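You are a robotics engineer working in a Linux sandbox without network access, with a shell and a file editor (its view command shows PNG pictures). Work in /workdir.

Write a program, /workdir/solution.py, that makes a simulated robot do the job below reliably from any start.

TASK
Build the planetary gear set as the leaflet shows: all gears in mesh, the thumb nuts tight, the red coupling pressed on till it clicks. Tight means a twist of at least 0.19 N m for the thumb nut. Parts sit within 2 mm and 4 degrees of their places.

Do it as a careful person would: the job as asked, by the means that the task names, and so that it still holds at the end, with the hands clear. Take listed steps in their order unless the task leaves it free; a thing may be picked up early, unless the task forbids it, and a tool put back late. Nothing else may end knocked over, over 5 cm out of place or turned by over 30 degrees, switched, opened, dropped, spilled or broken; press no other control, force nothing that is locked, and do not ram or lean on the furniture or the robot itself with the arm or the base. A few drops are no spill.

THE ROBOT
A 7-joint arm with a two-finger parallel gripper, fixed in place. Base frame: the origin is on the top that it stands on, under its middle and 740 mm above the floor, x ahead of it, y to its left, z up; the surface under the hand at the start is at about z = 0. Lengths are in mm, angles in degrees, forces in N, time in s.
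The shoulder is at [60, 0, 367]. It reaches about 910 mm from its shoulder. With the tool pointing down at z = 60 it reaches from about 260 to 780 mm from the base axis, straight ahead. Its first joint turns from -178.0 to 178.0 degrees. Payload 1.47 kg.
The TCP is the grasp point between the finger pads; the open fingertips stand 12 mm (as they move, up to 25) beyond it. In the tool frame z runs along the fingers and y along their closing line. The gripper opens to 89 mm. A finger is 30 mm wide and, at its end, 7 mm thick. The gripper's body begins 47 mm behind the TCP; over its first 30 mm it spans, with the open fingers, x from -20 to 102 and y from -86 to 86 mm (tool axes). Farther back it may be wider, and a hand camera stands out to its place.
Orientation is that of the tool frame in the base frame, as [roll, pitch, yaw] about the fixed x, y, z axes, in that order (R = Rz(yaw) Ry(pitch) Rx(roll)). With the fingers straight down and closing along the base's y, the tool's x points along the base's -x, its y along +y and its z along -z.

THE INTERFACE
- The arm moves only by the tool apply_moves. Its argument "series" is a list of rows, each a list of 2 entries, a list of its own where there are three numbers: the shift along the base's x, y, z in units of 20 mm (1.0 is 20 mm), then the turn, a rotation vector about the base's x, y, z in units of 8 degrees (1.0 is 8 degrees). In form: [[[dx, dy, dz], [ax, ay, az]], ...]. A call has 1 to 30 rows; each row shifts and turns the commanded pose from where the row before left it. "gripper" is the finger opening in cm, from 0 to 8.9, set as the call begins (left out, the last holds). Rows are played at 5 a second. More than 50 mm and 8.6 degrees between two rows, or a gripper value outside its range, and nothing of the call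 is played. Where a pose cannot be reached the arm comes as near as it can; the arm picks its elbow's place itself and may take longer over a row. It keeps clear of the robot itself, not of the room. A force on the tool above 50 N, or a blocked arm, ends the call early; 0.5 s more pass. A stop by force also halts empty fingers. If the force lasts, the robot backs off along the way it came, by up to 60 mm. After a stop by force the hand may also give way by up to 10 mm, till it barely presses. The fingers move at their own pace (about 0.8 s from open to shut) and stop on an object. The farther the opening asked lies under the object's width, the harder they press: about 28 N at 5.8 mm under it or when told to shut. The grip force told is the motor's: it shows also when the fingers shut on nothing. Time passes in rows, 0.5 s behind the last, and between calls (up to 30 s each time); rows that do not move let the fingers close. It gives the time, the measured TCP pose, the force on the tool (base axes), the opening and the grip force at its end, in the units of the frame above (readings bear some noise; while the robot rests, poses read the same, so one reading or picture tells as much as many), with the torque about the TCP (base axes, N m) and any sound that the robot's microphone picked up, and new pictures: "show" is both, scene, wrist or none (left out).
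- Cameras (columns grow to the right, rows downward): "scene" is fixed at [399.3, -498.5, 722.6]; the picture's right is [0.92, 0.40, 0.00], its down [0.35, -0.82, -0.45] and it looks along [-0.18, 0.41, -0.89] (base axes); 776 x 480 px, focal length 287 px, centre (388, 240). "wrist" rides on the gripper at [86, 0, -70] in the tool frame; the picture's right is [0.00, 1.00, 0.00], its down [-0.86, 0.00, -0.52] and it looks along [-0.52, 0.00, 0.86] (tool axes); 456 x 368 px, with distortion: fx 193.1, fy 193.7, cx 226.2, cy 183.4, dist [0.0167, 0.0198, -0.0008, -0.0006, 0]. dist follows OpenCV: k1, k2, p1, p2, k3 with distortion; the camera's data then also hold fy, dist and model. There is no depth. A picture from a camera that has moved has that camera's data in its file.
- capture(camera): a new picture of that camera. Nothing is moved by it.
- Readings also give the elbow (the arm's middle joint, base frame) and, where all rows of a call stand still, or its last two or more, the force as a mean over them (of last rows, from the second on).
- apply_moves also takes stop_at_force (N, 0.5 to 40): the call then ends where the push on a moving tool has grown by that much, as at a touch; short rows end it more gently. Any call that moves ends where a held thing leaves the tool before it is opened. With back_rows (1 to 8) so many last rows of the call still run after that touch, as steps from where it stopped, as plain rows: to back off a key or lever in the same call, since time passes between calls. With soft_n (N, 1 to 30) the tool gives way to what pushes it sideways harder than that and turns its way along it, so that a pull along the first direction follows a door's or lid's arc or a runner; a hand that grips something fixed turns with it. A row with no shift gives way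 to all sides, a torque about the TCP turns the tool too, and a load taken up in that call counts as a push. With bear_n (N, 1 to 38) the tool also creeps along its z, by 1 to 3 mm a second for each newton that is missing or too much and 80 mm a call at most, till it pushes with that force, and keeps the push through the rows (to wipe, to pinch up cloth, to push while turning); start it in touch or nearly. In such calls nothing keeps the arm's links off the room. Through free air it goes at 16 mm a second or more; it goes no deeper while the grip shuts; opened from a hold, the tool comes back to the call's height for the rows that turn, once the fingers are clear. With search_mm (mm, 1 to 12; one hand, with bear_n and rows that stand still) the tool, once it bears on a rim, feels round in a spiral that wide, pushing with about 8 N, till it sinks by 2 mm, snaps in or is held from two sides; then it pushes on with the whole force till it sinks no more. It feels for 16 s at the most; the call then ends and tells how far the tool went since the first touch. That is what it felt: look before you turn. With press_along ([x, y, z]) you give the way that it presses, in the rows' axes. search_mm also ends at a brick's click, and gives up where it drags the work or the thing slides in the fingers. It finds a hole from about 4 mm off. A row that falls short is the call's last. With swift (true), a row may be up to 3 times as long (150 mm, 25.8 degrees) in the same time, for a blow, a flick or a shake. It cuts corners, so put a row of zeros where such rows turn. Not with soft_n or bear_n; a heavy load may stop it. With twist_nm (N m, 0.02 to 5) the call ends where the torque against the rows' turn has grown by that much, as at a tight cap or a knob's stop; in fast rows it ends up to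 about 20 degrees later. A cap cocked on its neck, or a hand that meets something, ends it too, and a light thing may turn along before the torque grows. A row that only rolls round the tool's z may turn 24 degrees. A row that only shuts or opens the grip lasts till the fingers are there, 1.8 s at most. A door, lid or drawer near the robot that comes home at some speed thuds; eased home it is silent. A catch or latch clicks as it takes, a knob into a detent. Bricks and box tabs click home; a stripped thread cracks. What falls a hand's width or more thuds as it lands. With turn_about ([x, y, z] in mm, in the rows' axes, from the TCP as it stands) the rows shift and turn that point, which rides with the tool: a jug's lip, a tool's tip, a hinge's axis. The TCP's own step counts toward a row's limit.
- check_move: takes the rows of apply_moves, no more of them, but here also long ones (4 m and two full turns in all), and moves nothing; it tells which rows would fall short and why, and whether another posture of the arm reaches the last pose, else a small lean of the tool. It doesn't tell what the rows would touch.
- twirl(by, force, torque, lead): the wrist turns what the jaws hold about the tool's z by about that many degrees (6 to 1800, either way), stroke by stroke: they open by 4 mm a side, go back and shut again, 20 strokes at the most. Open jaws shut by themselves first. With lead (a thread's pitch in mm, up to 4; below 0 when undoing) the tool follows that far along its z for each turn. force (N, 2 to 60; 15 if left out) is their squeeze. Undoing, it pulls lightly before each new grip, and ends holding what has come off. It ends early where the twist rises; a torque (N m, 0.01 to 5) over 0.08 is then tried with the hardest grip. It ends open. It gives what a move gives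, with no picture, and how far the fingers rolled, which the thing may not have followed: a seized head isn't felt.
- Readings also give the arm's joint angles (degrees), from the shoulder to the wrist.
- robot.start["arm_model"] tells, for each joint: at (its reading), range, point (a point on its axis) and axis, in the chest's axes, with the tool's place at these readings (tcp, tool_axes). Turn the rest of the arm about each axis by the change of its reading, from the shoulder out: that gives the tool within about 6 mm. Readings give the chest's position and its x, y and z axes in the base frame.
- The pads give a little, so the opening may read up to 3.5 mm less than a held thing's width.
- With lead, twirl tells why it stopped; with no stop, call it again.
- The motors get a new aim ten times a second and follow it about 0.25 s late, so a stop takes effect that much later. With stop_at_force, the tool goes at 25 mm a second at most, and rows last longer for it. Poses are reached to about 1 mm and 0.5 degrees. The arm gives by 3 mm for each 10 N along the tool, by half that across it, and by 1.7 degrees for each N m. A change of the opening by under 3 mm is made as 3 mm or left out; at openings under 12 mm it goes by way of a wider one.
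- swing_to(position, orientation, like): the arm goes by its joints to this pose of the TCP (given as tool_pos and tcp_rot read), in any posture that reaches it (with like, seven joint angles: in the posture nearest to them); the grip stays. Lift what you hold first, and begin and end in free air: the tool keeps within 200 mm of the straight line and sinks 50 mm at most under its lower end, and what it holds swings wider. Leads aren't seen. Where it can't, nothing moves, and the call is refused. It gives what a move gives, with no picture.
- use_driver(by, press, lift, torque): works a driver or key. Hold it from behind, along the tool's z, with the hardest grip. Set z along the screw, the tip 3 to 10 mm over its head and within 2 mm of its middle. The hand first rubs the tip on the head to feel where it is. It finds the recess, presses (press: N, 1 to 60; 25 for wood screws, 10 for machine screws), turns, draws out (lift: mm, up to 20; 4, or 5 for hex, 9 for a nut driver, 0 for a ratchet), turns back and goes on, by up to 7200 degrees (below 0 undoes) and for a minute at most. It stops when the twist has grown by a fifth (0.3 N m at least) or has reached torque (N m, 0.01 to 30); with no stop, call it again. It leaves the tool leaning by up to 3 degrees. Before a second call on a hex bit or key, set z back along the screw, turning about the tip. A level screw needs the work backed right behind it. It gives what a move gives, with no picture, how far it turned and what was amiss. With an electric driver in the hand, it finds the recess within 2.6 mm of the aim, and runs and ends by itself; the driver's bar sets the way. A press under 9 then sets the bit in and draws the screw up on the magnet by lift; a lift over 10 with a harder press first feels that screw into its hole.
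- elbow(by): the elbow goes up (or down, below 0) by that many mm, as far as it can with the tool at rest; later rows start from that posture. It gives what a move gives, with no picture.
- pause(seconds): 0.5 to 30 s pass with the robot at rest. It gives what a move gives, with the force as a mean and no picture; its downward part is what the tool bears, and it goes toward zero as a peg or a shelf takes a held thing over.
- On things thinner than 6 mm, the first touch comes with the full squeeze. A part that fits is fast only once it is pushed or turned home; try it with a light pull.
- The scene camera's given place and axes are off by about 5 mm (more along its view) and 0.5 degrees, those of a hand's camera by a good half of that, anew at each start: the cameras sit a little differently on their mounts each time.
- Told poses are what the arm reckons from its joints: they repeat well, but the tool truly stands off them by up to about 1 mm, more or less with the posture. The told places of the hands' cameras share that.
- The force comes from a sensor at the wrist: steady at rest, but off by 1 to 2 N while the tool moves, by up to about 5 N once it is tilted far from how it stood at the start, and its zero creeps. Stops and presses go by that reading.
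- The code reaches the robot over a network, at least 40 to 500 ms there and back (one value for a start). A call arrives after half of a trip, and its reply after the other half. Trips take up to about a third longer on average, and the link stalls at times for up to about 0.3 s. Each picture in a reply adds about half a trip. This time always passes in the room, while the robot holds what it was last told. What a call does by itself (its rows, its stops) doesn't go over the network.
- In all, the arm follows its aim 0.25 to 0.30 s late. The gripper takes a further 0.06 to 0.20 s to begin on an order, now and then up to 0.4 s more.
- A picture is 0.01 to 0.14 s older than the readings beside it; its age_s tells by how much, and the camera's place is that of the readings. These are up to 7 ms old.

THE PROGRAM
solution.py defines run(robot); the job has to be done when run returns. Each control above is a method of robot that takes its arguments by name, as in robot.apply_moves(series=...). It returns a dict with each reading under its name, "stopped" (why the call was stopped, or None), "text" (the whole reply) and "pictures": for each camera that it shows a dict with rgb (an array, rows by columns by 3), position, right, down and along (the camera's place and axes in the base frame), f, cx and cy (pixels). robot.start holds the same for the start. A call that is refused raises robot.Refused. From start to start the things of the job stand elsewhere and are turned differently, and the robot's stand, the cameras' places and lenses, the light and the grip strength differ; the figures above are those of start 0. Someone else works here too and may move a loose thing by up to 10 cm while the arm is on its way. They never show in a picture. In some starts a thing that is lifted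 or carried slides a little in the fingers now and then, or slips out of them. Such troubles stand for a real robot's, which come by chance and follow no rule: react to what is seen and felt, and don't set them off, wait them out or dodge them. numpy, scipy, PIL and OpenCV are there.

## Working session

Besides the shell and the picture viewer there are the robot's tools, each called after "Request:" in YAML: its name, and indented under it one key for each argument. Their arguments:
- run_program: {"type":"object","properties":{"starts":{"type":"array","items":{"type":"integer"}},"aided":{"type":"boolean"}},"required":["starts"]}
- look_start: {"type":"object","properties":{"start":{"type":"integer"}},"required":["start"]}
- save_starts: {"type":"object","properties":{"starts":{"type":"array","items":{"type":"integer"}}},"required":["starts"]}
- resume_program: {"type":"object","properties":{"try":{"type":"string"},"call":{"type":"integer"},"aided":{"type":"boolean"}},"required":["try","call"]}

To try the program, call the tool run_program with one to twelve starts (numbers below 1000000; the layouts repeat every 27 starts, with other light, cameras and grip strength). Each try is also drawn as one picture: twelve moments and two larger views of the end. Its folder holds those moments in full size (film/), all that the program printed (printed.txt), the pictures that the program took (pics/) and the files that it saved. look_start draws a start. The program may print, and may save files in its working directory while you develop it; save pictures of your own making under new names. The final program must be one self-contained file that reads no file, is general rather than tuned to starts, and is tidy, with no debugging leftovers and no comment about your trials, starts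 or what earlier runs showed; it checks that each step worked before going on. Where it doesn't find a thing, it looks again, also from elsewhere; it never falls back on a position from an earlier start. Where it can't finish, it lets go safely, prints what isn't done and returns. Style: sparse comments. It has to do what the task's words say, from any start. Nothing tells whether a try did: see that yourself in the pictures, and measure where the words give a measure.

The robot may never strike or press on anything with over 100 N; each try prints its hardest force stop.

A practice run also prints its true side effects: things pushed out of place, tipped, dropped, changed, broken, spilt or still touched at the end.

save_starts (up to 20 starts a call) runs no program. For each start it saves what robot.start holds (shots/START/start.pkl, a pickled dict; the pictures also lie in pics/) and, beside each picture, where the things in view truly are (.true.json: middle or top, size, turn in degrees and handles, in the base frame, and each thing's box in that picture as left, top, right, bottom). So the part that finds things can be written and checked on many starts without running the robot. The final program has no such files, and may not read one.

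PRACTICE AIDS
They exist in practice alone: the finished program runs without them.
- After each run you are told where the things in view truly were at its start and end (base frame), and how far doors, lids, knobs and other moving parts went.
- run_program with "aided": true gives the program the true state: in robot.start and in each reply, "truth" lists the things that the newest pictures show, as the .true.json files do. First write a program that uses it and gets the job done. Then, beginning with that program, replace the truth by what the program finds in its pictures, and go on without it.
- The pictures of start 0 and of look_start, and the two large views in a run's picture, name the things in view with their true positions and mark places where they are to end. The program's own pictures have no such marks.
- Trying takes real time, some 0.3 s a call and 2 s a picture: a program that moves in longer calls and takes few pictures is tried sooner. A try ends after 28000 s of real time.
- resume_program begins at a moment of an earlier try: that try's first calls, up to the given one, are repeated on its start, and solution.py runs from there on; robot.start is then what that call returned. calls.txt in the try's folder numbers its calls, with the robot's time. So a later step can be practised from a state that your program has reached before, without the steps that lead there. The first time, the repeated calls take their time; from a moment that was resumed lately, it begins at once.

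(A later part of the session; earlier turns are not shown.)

```bash
cd /workdir && wc -l src/*.py dev/*.py
```

```text
   271 src/a_geom.py
   357 src/b_vision.py
   141 src/c_arm.py
   293 src/d_plan.py
   514 src/e_job.py
    71 dev/aid.py
    65 dev/base.py
    18 dev/cam.py
     8 dev/dump.py
    21 dev/e1.py
    21 dev/head.py
    14 dev/kin0.py
    84 dev/meas.py
    58 dev/mesh.py
   132 dev/mock.py
    14 dev/mont.py
    21 dev/off.py
   103 dev/phys.py
    23 dev/plan.py
    21 dev/rec.py
    28 dev/ringt.py
    42 dev/sect.py
    23 dev/t1.py
    24 dev/t2.py
    16 dev/t3.py
    12 dev/t4.py
  2395 total
```

```bash
cd /workdir && cat src/a_geom.py
```

```text
"""Builds the planetary gear set in the leaflet's order. Units: mm, degrees, N."""
from dataclasses import dataclass, field
from functools import cached_property
from itertools import product

import cv2
import numpy as np
from scipy.spatial.transform import Rotation

EYE3 = np.eye(3)
UP = EYE3[2]


class Trouble(Exception):
    """A step did not work out."""


# ---------------------------------------------------------------- geometry

def turn(vector):
    return Rotation.from_rotvec(np.radians(vector)).as_matrix()


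def turn_between(a, b):
    return np.degrees(Rotation.from_matrix(b @ a.T).as_rotvec())


def spin(angle):
    return turn([0, 0, angle])


def wrap(angle, period=360.0):
    return (angle + period / 2) % period - period / 2


def bearing(v):
    return float(np.degrees(np.arctan2(v[1], v[0])))


def polar(radius, angle, z=0.0):
    a = np.radians(angle)
    return np.stack(np.broadcast_arrays(radius * np.cos(a), radius * np.sin(a), z), -1)


def unit(v):
    return v / (np.linalg.norm(v, axis=-1, keepdims=True) + 1e-12)


def level_gap(a, b):
    return np.linalg.norm((np.asarray(a) - b)[..., :2], axis=-1)


def ramp(x, zero, one):
    return np.clip((x - zero) / (one - zero), 0, 1).astype(np.float32)


def grid(*axes):
    return np.stack(np.meshgrid(*axes, indexing="ij"), -1).reshape(-1, len(axes)).astype(float)


def disc(radius, step):
    ticks = np.arange(-(radius // step), radius // step + 1) * step
    points = grid(ticks, ticks, [0])
    return points[np.linalg.norm(points, axis=1) <= radius + 1e-6]


@dataclass
class Pose:
    p: np.ndarray
    R: np.ndarray = field(default_factory=lambda: EYE3)

    def __call__(self, points):
        return np.asarray(points, float) @ self.R.T + self.p

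    def __matmul__(self, other):
        return Pose(self(other.p), self.R @ other.R)

    def inverse(self):
        return Pose(-self.p @ self.R, self.R.T)

    def moved(self, shift=0.0, rotation=(0, 0, 0)):
        return Pose(self.p + shift, turn(rotation) @ self.R)

    @property
    def axis(self):
        return self.R[:, 2]

    @property
    def yaw(self):
        return bearing(self.R[:, 1]) - 90

    @property
    def lean(self):
        return float(np.degrees(np.arccos(np.clip(self.R[2, 2], -1, 1))))


# ---------------------------------------------------------------- the parts

STEEL, DARK, GOLD, BRONZE, RED, BLUE, BENCH = range(7)
FLOOR_Z, SEAT_Z, POST_Z, STUD_Z = 14.0, 21.5, 47.0, 65.0
PIN_SPOTS = polar(33.75, np.array([90.0, 210.0, 330.0]))
POST_SPOTS = polar(36.0, np.array([30.0, 150.0, 270.0]))
TEETH = {"ring": 42, "planet": 15, "sun": 12}


def circle(radius, z, at=(0, 0, 0)):
    """Edge samples: rows of point and tangent."""
    angles = np.linspace(0, 360, int(np.clip(radius * 3, 20, 72)), endpoint=False)
    return np.hstack([polar(radius, angles, z) + at, polar(1.0, angles + 90)])


def flanks(count, z, profile):
    """Edge samples on tooth flanks; the profile lists radius and half width."""
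    profile = np.array(profile, float)
    one = np.c_[(profile[1:] + profile[:-1]) / 2, np.full(len(profile) - 1, z),
                unit(np.diff(profile, axis=0)), np.zeros(len(profile) - 1)]
    tooth = np.vstack([one, one * [1, -1, 1, 1, -1, 1]]).reshape(-1, 3)
    return np.vstack([(tooth @ spin(360 * k / count).T).reshape(-1, 6) for k in range(count)])


def square(half, z):
    side = np.array([[half, y, z, 0, 1, 0] for y in np.linspace(-half + 14, half - 14, 14)])
    return np.vstack([(side.reshape(-1, 3) @ spin(90 * k).T).reshape(-1, 6) for k in range(4)])


class Shape:
    """Upright cylinders (x, y, radius, bottom, top, bore, colour, smooth) and sharp edges."""

    def __init__(self, solids, edges):
        self.solids = np.array(solids, float).reshape(-1, 8)
        self.edges = np.vstack(edges)
        self.radius = float((np.hypot(*self.solids[:, :2].T) + self.solids[:, 2]).max())
        self.height = float(self.solids[:, 4].max())

    def plus(self, other, pose):
        solids = other.solids.copy()
        solids[:, :2] = pose(solids[:, :3] * [1, 1, 0])[:, :2]
        solids[:, 3:5] += pose.p[2]
        edges = np.hstack([pose(other.edges[:, :3]), other.edges[:, 3:] @ pose.R.T])
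        return Shape(np.vstack([self.solids, solids]), [self.edges, edges])

    def behind(self, other, pose):
        """This shape, partly hidden by another whose own edges do not count."""
        solids = self.plus(other, pose).solids
        solids[len(self.solids):, 7] = 0
        return Shape(solids, [self.edges])

    def cast(self, eye, rays):
        """First hit of each ray: how far along it, which solid, and the normal there."""
        x, y, radius, bottom, top, bore = self.solids.T[:6, :, None]
        ox, oy = eye[0] - x, eye[1] - y
        dx, dy, dz = rays.T
        dz = np.where(abs(dz) < 1e-9, 1e-9, dz)
        a, b = dx * dx + dy * dy + 1e-12, ox * dx + oy * dy

        def crossing(r):
            square_root = np.sqrt(np.maximum(b * b - a * (ox * ox + oy * oy - r * r), 0))
            return (-b - square_root) / a, (-b + square_root) / a

        (near, far), (bore_near, bore_far) = crossing(radius), crossing(bore)
        low, high = (bottom - eye[2]) / dz, (top - eye[2]) / dz
        cap = np.minimum(low, high)
        enter, leave = np.maximum(near, cap), np.minimum(far, np.maximum(low, high))
        inside = (bore_near < enter) & (enter < bore_far)
        enter = np.where(inside, bore_far, enter)
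        enter = np.where(enter < leave, enter, np.inf)
        which, each = enter.argmin(0), np.arange(len(rays))
        depth = enter[which, each]
        t = np.where(np.isfinite(depth), depth, 0)
        normal = unit(np.c_[ox[which, 0] + t * dx, oy[which, 0] + t * dy, 0 * t])
        on_cap = depth == cap[which, each]
        normal[on_cap] = -np.sign(dz[on_cap, None]) * UP
        normal[inside[which, each]] = 0
        return depth, which, normal

    def outline(self, eye):
        """The edges and flank contours that an eye (in the shape's frame) sees."""
        rows = [self.edges]
        for x, y, radius, bottom, top, _, _, smooth in self.solids:
            away = eye[:2] - (x, y)
            if smooth and np.hypot(*away) > 1.5 * radius:
                half = np.degrees(np.arccos(radius / np.hypot(*away)))
                steep = np.hypot(*away) / np.linalg.norm([*away, eye[2] - top])
                heights = np.linspace(bottom, top, int((top - bottom) * steep / 1.5) + 2)[1:-1]
                for side in (-half, half):
                    points = polar(radius, bearing(away) + side, heights) + (x, y, 0)
                    rows.append(np.hstack([points, np.tile(UP, (len(points), 1))]))
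        rows = np.vstack(rows)
        rays = rows[:, :3] - eye
        seen = self.cast(eye, rays)[0] > 1 - 0.8 / np.linalg.norm(rays, axis=1)
        return rows[seen]

    @cached_property
    def skin(self):
        """Points spread over the surface."""
        points = [self.edges[:, :3]]
        for x, y, radius, bottom, top, bore in self.solids[:, :6]:
            inner = bore if bore > 20 else 0
            rounds = [(radius, z) for z in np.linspace(bottom, top, int((top - bottom) / 4) + 2)]
            rounds += [(r, z) for r in np.arange(inner, radius, 6) for z in (bottom, top)]
            points += [polar(r, np.linspace(0, 360, int(np.clip(r * 3, 1, 90)), endpoint=False), z) + (x, y, 0)
                       for r, z in rounds]
        return np.vstack(points)


def turned(steps, bore=0.0, edges=()):
    """A round part from its steps (radius, bottom, top, colour, smooth)."""
    rims = [circle(r, z) for r, bottom, top, _, smooth in steps if smooth for z in (bottom, top)]
    return Shape([(0, 0, r, bottom, top, bore, colour, smooth)
                  for r, bottom, top, colour, smooth in steps], rims + list(edges))


SHAPES = {
    "ring": turned([(64.8, 0, 14, DARK, 1)], 55.5, [flanks(42, 14, [(51, 3.0), (55, 0.9)])]),
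    "bush": turned([(8.9, 0, 7.5, BRONZE, 1), (12, 7.5, 14.4, BRONZE, 1)], 6, [circle(4.6, 13.5)]),
    "pin": turned([(4.6, 0, 9, STEEL, 0), (10, 9, 16.2, STEEL, 1), (6, 16.2, 48, STEEL, 1),
                   (4.4, 48, 50, STEEL, 0)], 0, [circle(4.2, 50)]),
    "planet": turned([(17.5, 0, 14, STEEL, 0), (11, 14, 24.6, STEEL, 1)], 7,
                     [circle(6, 23.8), flanks(15, 14, [(16.2, 1.9), (18.6, 1.6), (21, 0.5)])]),
    "sun": turned([(4.5, 0, 10, STEEL, 0), (14.5, 10, 24, DARK, 0), (6, 24, 67.5, STEEL, 1),
                   (4.6, 67.5, 69, STEEL, 0)], 0,
                  [flanks(12, 24, [(12.4, 1.9), (14.8, 1.7), (17.2, 0.5)])]),
    "cover": turned([(45.6, 0, 6, BLUE, 1), (15, 6, 17.6, BLUE, 1)], 7,
                    [circle(6.1, 16.8)] + [circle(6.4, 6, at) for at in PIN_SPOTS]
                    + [circle(3.5, 6, at) for at in POST_SPOTS]),
    "nut": turned([(7, 0, 13, GOLD, 1), (12.4, 13, 23.4, GOLD, 1)], 4, [circle(2.6, 22.5)]),
    "coupling": turned([(14, 0, 19.6, RED, 1), (11, 19.6, 25.5, RED, 0)]),
    "carrier": Shape(
        [(0, 0, 72, 0, FLOOR_Z, 0, DARK, 0), (0, 0, 70, FLOOR_Z, SEAT_Z, 57, DARK, 0),
         (0, 0, 70, SEAT_Z, 25.5, 66.5, DARK, 0)]
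        + [(*at[:2], 7.9, FLOOR_Z, POST_Z, 0, DARK, 1) for at in POST_SPOTS]
        + [(*at[:2], 3, POST_Z, STUD_Z, 0, STEEL, 0) for at in POST_SPOTS],
        [square(72, FLOOR_Z), circle(9.05, FLOOR_Z), circle(57, SEAT_Z)]
        + [circle(4.87, FLOOR_Z, at) for at in PIN_SPOTS]
        + [circle(7.7, POST_Z, at) for at in POST_SPOTS]),
}
COUNTS = {"ring": 1, "bush": 1, "pin": 3, "planet": 3, "sun": 1, "cover": 1, "nut": 3, "coupling": 1}
# The turn after which a part looks the same.
PERIODS = {"ring": 360 / 42, "planet": 24.0, "sun": 30.0, "cover": 120.0, "carrier": 360.0}
# How a part can rest on the bench: the lean of its axis and the height of its foot's middle.
RESTS = {"ring": [(0, 0)], "cover": [(0, 0)], "bush": [(0, 0), (180, 15), (90, 12), (70, 8.5)],
         "pin": [(0, 0), (97, 11.5)], "planet": [(0, 0), (180, 25), (90, 21)],
         "sun": [(0, 0), (0, 5), (104, 22.3)], "nut": [(0, 0), (180, 24), (90, 12.5), (68, 6.5)],
         "coupling": [(0, 0), (180, 26), (90, 14)]}


@dataclass(eq=False)
class Thing:
    kind: str
    pose: Pose
    score: float = 0.0

    @property
    def shape(self):
        return SHAPES[self.kind]

    @property
    def middle(self):
        return self.pose([0, 0, min(self.shape.height / 2, 25)])

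    @property
    def upright(self):
        return self.pose.lean < 20

    @property
    def lying(self):
        return 20 <= self.pose.lean < 160

    @property
    def skin(self):
        return self.pose(self.shape.skin)
```

```bash
cd /workdir && cat src/b_vision.py
```

```text
# ---------------------------------------------------------------- vision

def tip_reach(opening):
    """How far the fingertips stand beyond the TCP."""
    return float(np.sqrt(55.0 ** 2 - (opening / 2 - 9) ** 2) - 30)


def finger_boxes(opening, pad=0.0):
    """Corners of the fingers and their knuckles, in the tool frame."""
    y, z = opening / 2, tip_reach(opening)
    boxes = []
    for side in (-1, 1):
        for slices in ([(15, y, y + 7, z), (16, y, y + 13, z - 42)],
                       [(16, y, y + 20, z - 40), (20, y, y + 25, z - 52), (20, y + 10, 88, -50)]):
            boxes.append(np.array([[sx * (half + pad), side * edge, height + pad]
                                   for half, inner, outer, height in slices for sx in (-1, 1)
                                   for edge in (inner - pad, outer + pad)]))
    return boxes


class View:
    """A picture with its camera; tool and opening are given for the hand's camera."""

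    def __init__(self, picture, mount=None, tool=None, opening=None):
        self.rgb = np.asarray(picture["rgb"])
        u, _, vt = np.linalg.svd(np.array([picture[k] for k in ("right", "down", "along")], float).T)
        self.told = Pose(np.array(picture["position"], float), u @ vt)
        self.focal = np.array([picture["f"], picture.get("fy", picture["f"])])
        self.centre = np.array([picture["cx"], picture["cy"]])
        self.dist = np.array(picture.get("dist", np.zeros(5)), float)
        self.tool, self.opening = tool, opening
        self.remount(np.zeros(6) if mount is None else mount)

    def remount(self, mount):
        self.camera = self.told @ Pose(mount[:3], turn(mount[3:]))
        self.eye = self.camera.p

    def pixel(self, points):
        q = (points - self.eye) @ self.camera.R
        depth = np.maximum(q[..., 2], 1e-3)
        x, y = np.clip(q[..., 0] / depth, -3, 3), np.clip(q[..., 1] / depth, -3, 3)
        k1, k2, p1, p2, k3 = self.dist
        r = x * x + y * y
        gain = 1 + r * (k1 + r * (k2 + r * k3))
        bent = np.stack([x * gain + 2 * p1 * x * y + p2 * (r + 2 * x * x),
                         y * gain + 2 * p2 * x * y + p1 * (r + 2 * y * y)], -1)
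        return bent * self.focal + self.centre

    @staticmethod
    def sample(image, pixels):
        flat = pixels.reshape(-1, 2).astype(np.float32)
        padded = np.vstack([flat, np.zeros((1024 - len(flat) % 1024, 2), np.float32)])
        out = cv2.remap(image, padded.reshape(-1, 1024, 2), None, cv2.INTER_LINEAR)
        return out.reshape(len(padded), -1)[:len(flat)].reshape(pixels.shape[:-1] + image.shape[2:])

    @cached_property
    def clear(self):
        """1 where the hand is not in the picture."""
        mask = np.zeros(self.rgb.shape[:2], np.uint8)
        mask[3:-3, 3:-3] = 1
        if self.tool is not None:
            body = grid([21], [-60, 0, 60], [-47, -62])
            for box in finger_boxes(self.opening, 0.8) + [body]:
                hull = cv2.convexHull(self.pixel(self.tool(box)).round().astype(np.int32))
                cv2.fillConvexPoly(mask, hull, 0)
            mask[int(self.pixel(self.tool([20, 0, -47]))[1]) - 10:] = 0
        return mask.astype(np.float32)

    @cached_property
    def tones(self):
        return cv2.GaussianBlur(np.sqrt(self.rgb.astype(np.float32) / 255), (0, 0), 0.6)

    @cached_property
    def colours(self):
        """How much each pixel looks like each material, judged against the bench's own colour."""
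        r, g, b = cv2.split(cv2.GaussianBlur(self.rgb.astype(np.float32), (0, 0), 0.7) + 4)
        light, red, warm = np.log((r + g + b) / 3), np.log(r / g), np.log((r + g) / 2 / b)
        lit = (light > np.log(55)) & (self.clear > 0)
        # The bench is the warmest of the picture's large even areas.
        counts, bins = np.histogram(warm[lit & (abs(red - 0.08) < 0.15)], 80, (-0.15, 0.65))
        counts = np.convolve(counts, np.ones(7), "same")
        peaks = [k for k in range(80) if counts[k] == counts[max(k - 5, 0):k + 6].max()
                 and counts[k] >= 0.2 * counts.max()]
        bench = lit & (abs(warm - bins[peaks[-1]]) < 0.06)
        if bench.sum() < 200:
            return np.zeros((7,) + light.shape, np.float32)
        weight = bench.astype(np.float32)

        def beside(image):
            blur = lambda a: cv2.blur(cv2.blur(a, (31, 31)), (31, 31))
            return image - (blur(image * weight) + 0.02 * np.median(image[bench])) / (blur(weight) + 0.02)

        light, red, warm = beside(light), beside(red), beside(warm)
        blue = ramp(warm, -0.5, -0.75)
        vivid = ramp(warm, 0.12, 0.3)
        is_red = ramp(red, 0.55, 0.8)
        orange = ramp(red / np.maximum(warm, 0.1), 0.27, 0.42)
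        dull = (1 - blue) * (1 - is_red) * (1 - vivid)
        grey = np.maximum(ramp(warm, -0.05, -0.13), ramp(light, -0.7, -1.0))
        glare = ramp(light, 0.25, 0.45)
        return np.stack([
            dull * np.maximum(grey, glare), dull * grey * ramp(light, -0.05, -0.35),
            np.maximum(vivid * (1 - orange) * (1 - is_red), 0.7 * glare),
            np.maximum(vivid * orange * (1 - is_red), 0.7 * glare), is_red, blue,
            dull * (1 - np.maximum(grey, glare))]) * self.clear

    def edges(self, shape, pose):
        """The shape's visible edge points, with their pixels and normals in the picture."""
        rows = shape.outline(pose.inverse()(self.eye))
        points = pose(rows[:, :3])
        pixels = self.pixel(points)
        along = unit(self.pixel(points + 0.1 * rows[:, 3:] @ pose.R.T) - pixels)
        seen = self.sample(self.clear, pixels) > 0.99
        return points[seen], pixels[seen], along[seen][:, ::-1] * (1, -1)

    def sharpness(self, pixels, normals):
        """Contrast across an edge less the contrast along it, from 0 to 1."""
        step = lambda d: np.linalg.norm(
            self.sample(self.tones, pixels + d) - self.sample(self.tones, pixels - d), axis=-1)
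        contrast = np.maximum(step(0.8 * normals) - step(0.8 * normals[..., ::-1] * (1, -1)), 0)
        return contrast / (contrast + 0.05)

    def snap(self, pixels, normals, span):
        """Offsets along the normals to the nearest strong edges, and how far to trust them."""
        steps = np.arange(-span - 0.75, span + 0.76, 0.25)
        tones = self.sample(self.tones, pixels[:, None] + steps[:, None] * normals[:, None])
        slope, steps = np.linalg.norm(tones[:, 4:] - tones[:, :-4], axis=2), steps[2:-2]
        before, middle, after = slope[:, :-2], slope[:, 1:-1], slope[:, 2:]
        peaks = middle * ((middle >= before) & (middle > after))
        best = (peaks * np.exp(-0.7 * (steps[1:-1] / span) ** 2)).argmax(1)
        a, b, c, peak = (m[np.arange(len(best)), best] for m in (before, middle, after, peaks))
        fine = np.clip((a - c) / np.minimum(a - 2 * b + c, -1e-9) / 8, -0.25, 0.25)
        return steps[1:-1][best] + fine, peak ** 2 / (peak ** 2 + 0.04 ** 2)


def edge_scores(views, shape, pose, shifts=np.zeros((1, 3))):
    total, count = np.zeros(len(shifts)), 0
    for view in views:
        points, _, normals = view.edges(shape, pose)
        pixels = view.pixel(points + shifts[:, None])
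        total += (view.sharpness(pixels, normals) * view.sample(view.clear, pixels)).sum(1)
        count += len(points)
    return total / max(count, 25)


def edge_search(views, shape, poses, shifts):
    scores = np.array([edge_scores(views, shape, pose, shifts) for pose in poses])
    i, j = np.unravel_index(scores.argmax(), scores.shape)
    return poses[i].moved(shifts[j])


def robust_step(slopes, offsets, trust, span, prior):
    """One weighted Gauss-Newton step for unknowns that are scaled to unit uncertainty."""
    step = np.zeros(len(prior))
    for _ in range(4):
        weight = trust / (1 + ((offsets - slopes @ step) / (span / 3)) ** 2)
        step = np.linalg.solve((slopes.T * weight) @ slopes + np.eye(len(prior)),
                               (slopes.T * weight) @ offsets - prior)
    return step


def edge_fit(views, shape, pose, freedom, spans=(3, 2, 1.5, 1.5), pivot=0.0):
    """Draws a shape onto its edges. Freedom lists the likely shifts and turns, in rows of six."""
    freedom = np.array(freedom, float)
    lift = Pose(UP * pivot)
    total = np.zeros(len(freedom))
    for span in spans:
        slopes, offsets, trust = [], [], []
        for view in views:
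            points, pixels, normals = view.edges(shape, pose)
            arms = points - pose(lift.p)
            slopes.append(np.array([
                ((view.pixel(points + 0.01 * (f[:3] + np.cross(np.radians(f[3:]), arms))) - pixels)
                 * normals).sum(1) * 100 for f in freedom]).T)
            offset, weight = view.snap(pixels, normals, span)
            offsets.append(offset)
            trust.append(weight)
        step = robust_step(np.vstack(slopes), np.hstack(offsets), np.hstack(trust), span, total)
        total += step
        change = step @ freedom
        pose = (pose @ lift).moved(change[:3], change[3:]) @ lift.inverse()
    return pose


def freedom(x=0.0, y=0.0, z=0.0, roll=0.0, pitch=0.0, yaw=0.0, axes=EYE3):
    rows = np.diag([x, y, z, roll, pitch, yaw])
    return (rows[rows.any(1)].reshape(-1, 3) @ axes.T).reshape(-1, 6)


def fit_mount(views, pose):
    """Finds how the hand's camera really sits, from pictures of the bare carrier."""
    shape = SHAPES["carrier"]
    scale = np.array([3, 3, 3, 0.4, 0.4, 0.4, 20, 20, 20])
    placed = lambda v: pose.moved([v[6], v[7], 0], [0, 0, v[8]])
    total = np.zeros(9)
    for span in (30, 4, 3, 2, 1.5, 1.5):
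        slopes, offsets, trust = [], [], []
        for view in views:
            view.remount((total * scale)[:6])
            points, pixels, normals = view.edges(shape, placed(total * scale))
            points = placed(total * scale).inverse()(points)
            if total.any():
                offset, weight = view.snap(pixels, normals, span)
            else:
                alone = edge_search([view], shape, [pose], disc(18, 1.5))
                alone = edge_fit([view], shape, alone, freedom(3, 3, 3, yaw=3))
                offset, weight = ((view.pixel(alone(points)) - pixels) * normals).sum(1), np.ones(len(points))
            columns = []
            for nudged in (total + 0.01 * np.eye(9)) * scale:
                view.remount(nudged[:6])
                columns.append(((view.pixel(placed(nudged)(points)) - pixels) * normals).sum(1) * 100)
            slopes.append(np.array(columns).T)
            offsets.append(offset)
            trust.append(weight)
        total += robust_step(np.vstack(slopes), np.hstack(offsets), np.hstack(trust), span, total)
    for view in views:
        view.remount((total * scale)[:6])
    return edge_scores(views, shape, placed(total * scale))[0], (total * scale)[:6], placed(total * scale)


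def colour_scores(views, shape, pose, shifts):
    """How well each solid shows its colour, and how little of it there is all around."""
    centre = pose([0, 0, shape.height / 2])
    half = np.hypot(shape.radius, shape.height / 2) + 9
    ticks = np.linspace(-half, half, 45)
    band = np.ones((2 * int(round(2.5 / (ticks[1] - ticks[0]))) + 1,) * 2, np.uint8)
    band = band if band.size > 1 else np.ones((3, 3), np.uint8)
    local = pose.inverse()
    total, weights = np.zeros(len(shifts)), np.zeros(len(shifts))
    for view in views:
        distance = np.linalg.norm(centre - view.eye)
        sight = (centre - view.eye) / distance
        if sight[2] > -0.4 or view.sample(view.clear, view.pixel(centre)) < 0.5:
            continue
        right = unit(np.cross(sight, [0.01, 0.02, 1]))
        points = centre + grid(ticks, ticks) @ np.array([right, np.cross(sight, right)])
        depth, which, normal = shape.cast(local(view.eye), (points - view.eye) @ pose.R)
        hit = np.isfinite(depth)
        grown = cv2.dilate(hit.reshape(45, 45).astype(np.uint8), band)
        around = (cv2.dilate(grown, band) > grown).ravel()
        colour = shape.solids[which, 6].astype(int)
        rise = (normal @ pose.R.T)[:, 2]
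        # Steep steel faces mirror the bench.
        solid = hit & normal.any(1) & ((rise > 0.5) | (colour != STEEL))
        if not solid.any():
            continue
        slide = (view.pixel(centre + shifts) - view.pixel(centre))[:, None]

        def share(image, chosen):
            pixels = view.pixel(points[chosen]) + slide
            seen = view.sample(view.clear, pixels).sum(1)
            return view.sample(image, pixels).sum(1) / np.maximum(seen, 1), seen / chosen.sum()

        inside, area = 0.0, 0.0
        for k in np.unique(which[solid]):
            chosen = solid & (which == k)
            value, seen = share(view.colours[int(shape.solids[k, 6])], chosen)
            inside, area = inside + value * seen * chosen.sum() ** 0.5, area + seen * chosen.sum() ** 0.5
        outside, seen = share(view.colours[np.bincount(colour[solid]).argmax()], around)
        weight = seen ** 3 / distance ** 2
        total += weight * (inside / np.maximum(area, 1e-6) - outside)
        weights += weight
    return total / (weights + 0.15 / 300 ** 2)


def bench_share(views, points, colour=BENCH):
    """In what share of the views that show them the points have this colour behind them."""
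    shown, seen = np.zeros(len(points)), np.zeros(len(points))
    for view in views:
        pixels = view.pixel(points)
        weight = (np.maximum(view.eye[2] - points[:, 2], 0) / np.linalg.norm(view.eye - points, axis=1)) ** 3
        shown += weight * view.sample(view.colours[colour], pixels)
        seen += weight * view.sample(view.clear, pixels)
    return shown / (seen + 1e-3), seen


def best_fit(views, kind, spot, lean, foot):
    """The place and heading near a spot at which a part's colours fit best."""
    shape, shifts = SHAPES[kind], disc(21 if lean % 180 else 9, 3)
    poses = [Pose(UP * foot, spin(heading) @ turn([0, lean, 0]))
             for heading in (np.arange(0, 360, 20) if lean % 180 else [0])]
    poses = [pose.moved((spot - Thing(kind, pose).middle) * (1, 1, 0)) for pose in poses]
    scores = np.array([colour_scores(views, shape, pose, shifts) for pose in poses])
    i, j = np.unravel_index(scores.argmax(), scores.shape)
    pose, shifts = poses[i].moved(shifts[j]), disc(3, 1)
    scores = colour_scores(views, shape, pose, shifts)
    return Thing(kind, pose.moved(shifts[scores.argmax()]), float(scores.max()))


def plan_peaks(views, colour, z, radius, centre, half, bore):
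    """Spots where a disc of this colour at this height stands out from its surroundings."""
    step = 3.0 if radius < 30 else 5.0
    ticks = np.arange(-half, half, step)
    points = grid(ticks + centre[0], ticks + centre[1], [z])
    share, _ = bench_share(views, points, colour)
    reach = np.arange(-((radius + 16) // step), (radius + 16) // step + 1) * step
    r = np.hypot(*np.meshgrid(reach, reach))
    inner = (r <= radius) & (r >= bore)
    outer = ((r > radius + 6) & (r < radius + 16)) | (r < bore - 6)
    response = cv2.filter2D(share.reshape(len(ticks), -1), -1, inner / inner.sum() - outer / outer.sum())
    peaks = np.flatnonzero((response == cv2.dilate(response, np.ones((9, 9), np.uint8))) & (response > 0.12))
    return points[peaks[np.argsort(-response.ravel()[peaks])]] * (1, 1, 0)


def detect(views, kind, centre, plausible):
    """Rated candidates for a kind of part on the bench, in each way that it can rest."""
    solids = SHAPES[kind].solids
    _, _, radius, _, top, bore, colour, _ = solids[solids[:, 2].argmax()]
    spots = [spot for spot in plan_peaks(views, int(colour), top, radius, centre, 520, bore * (bore > 20))
             if plausible(spot, radius)][:8 + 4 * COUNTS[kind]]
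    found = []
    for lean, foot in RESTS[kind]:
        fits = [best_fit(nearest(views, spot), kind, spot, lean, foot) for spot in spots]
        fits = sorted((fit for fit in fits if fit.score > 0.3), key=lambda fit: -fit.score)
        found += [appraise(nearest(views, fit.middle), fit, 2.5) for fit in fits[:COUNTS[kind] + 3]]
    return found


def nearest(views, point):
    showing = [view for view in views if view.sample(view.clear, view.pixel(point)) > 0.5]
    return sorted(showing, key=lambda view: np.linalg.norm(view.eye - point))[:4]


def spun(pose, angles):
    return [pose @ Pose(np.zeros(3), spin(angle)) for angle in angles]


def appraise(views, thing, reach):
    """Draws a resting part onto its edges and rates it by both its edges and its colours."""
    if not views:
        return Thing(thing.kind, thing.pose)
    shape, period, middle = thing.shape, PERIODS.get(thing.kind), thing.middle
    poses = spun(thing.pose, np.arange(0, period, min(period / 8, 4)) if period else [0])
    if thing.lying:
        poses = [Pose(middle, spin(a)) @ pose.moved(-middle) for pose in poses[::2] for a in (-10, -5, 0, 5, 10)]
    pose = edge_search(views, shape, poses, disc(reach, max(reach / 6, 0.75)))
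    pose = edge_fit(views, shape, pose, freedom(1.5, 1.5, yaw=3 if thing.lying or period else 0),
                    (2, 1.5, 1.5), min(shape.height / 2, 25))
    score = edge_scores(views, shape, pose) + colour_scores(views, shape, pose, np.zeros((1, 3)))
    return Thing(thing.kind, pose, float(score[0]))


def carrier_spot(view):
    """The likeliest place of a large dark thing with bench around it, and its rating."""
    ticks, reach = np.arange(-800, 800, 8.0), np.arange(-128, 129, 8.0)
    points, r = grid(ticks, ticks, [10]), np.hypot(*np.meshgrid(reach, reach))
    pixels = view.pixel(points)

    def share(colour, zone, least):
        mean = lambda image: cv2.filter2D(view.sample(image, pixels).reshape(len(ticks), -1), -1, zone / zone.sum())
        return (mean(view.colours[colour]) / np.maximum(mean(view.clear), least)).ravel()

    scores = share(DARK, r < 68, 0.7) * share(BENCH, (r > 100) & (r < 128), 0.6)
    scores *= abs(np.hypot(*points[:, :2].T) - 540) < 240
    return float(scores.max()), points[scores.argmax()] * (1, 1, 0)
```

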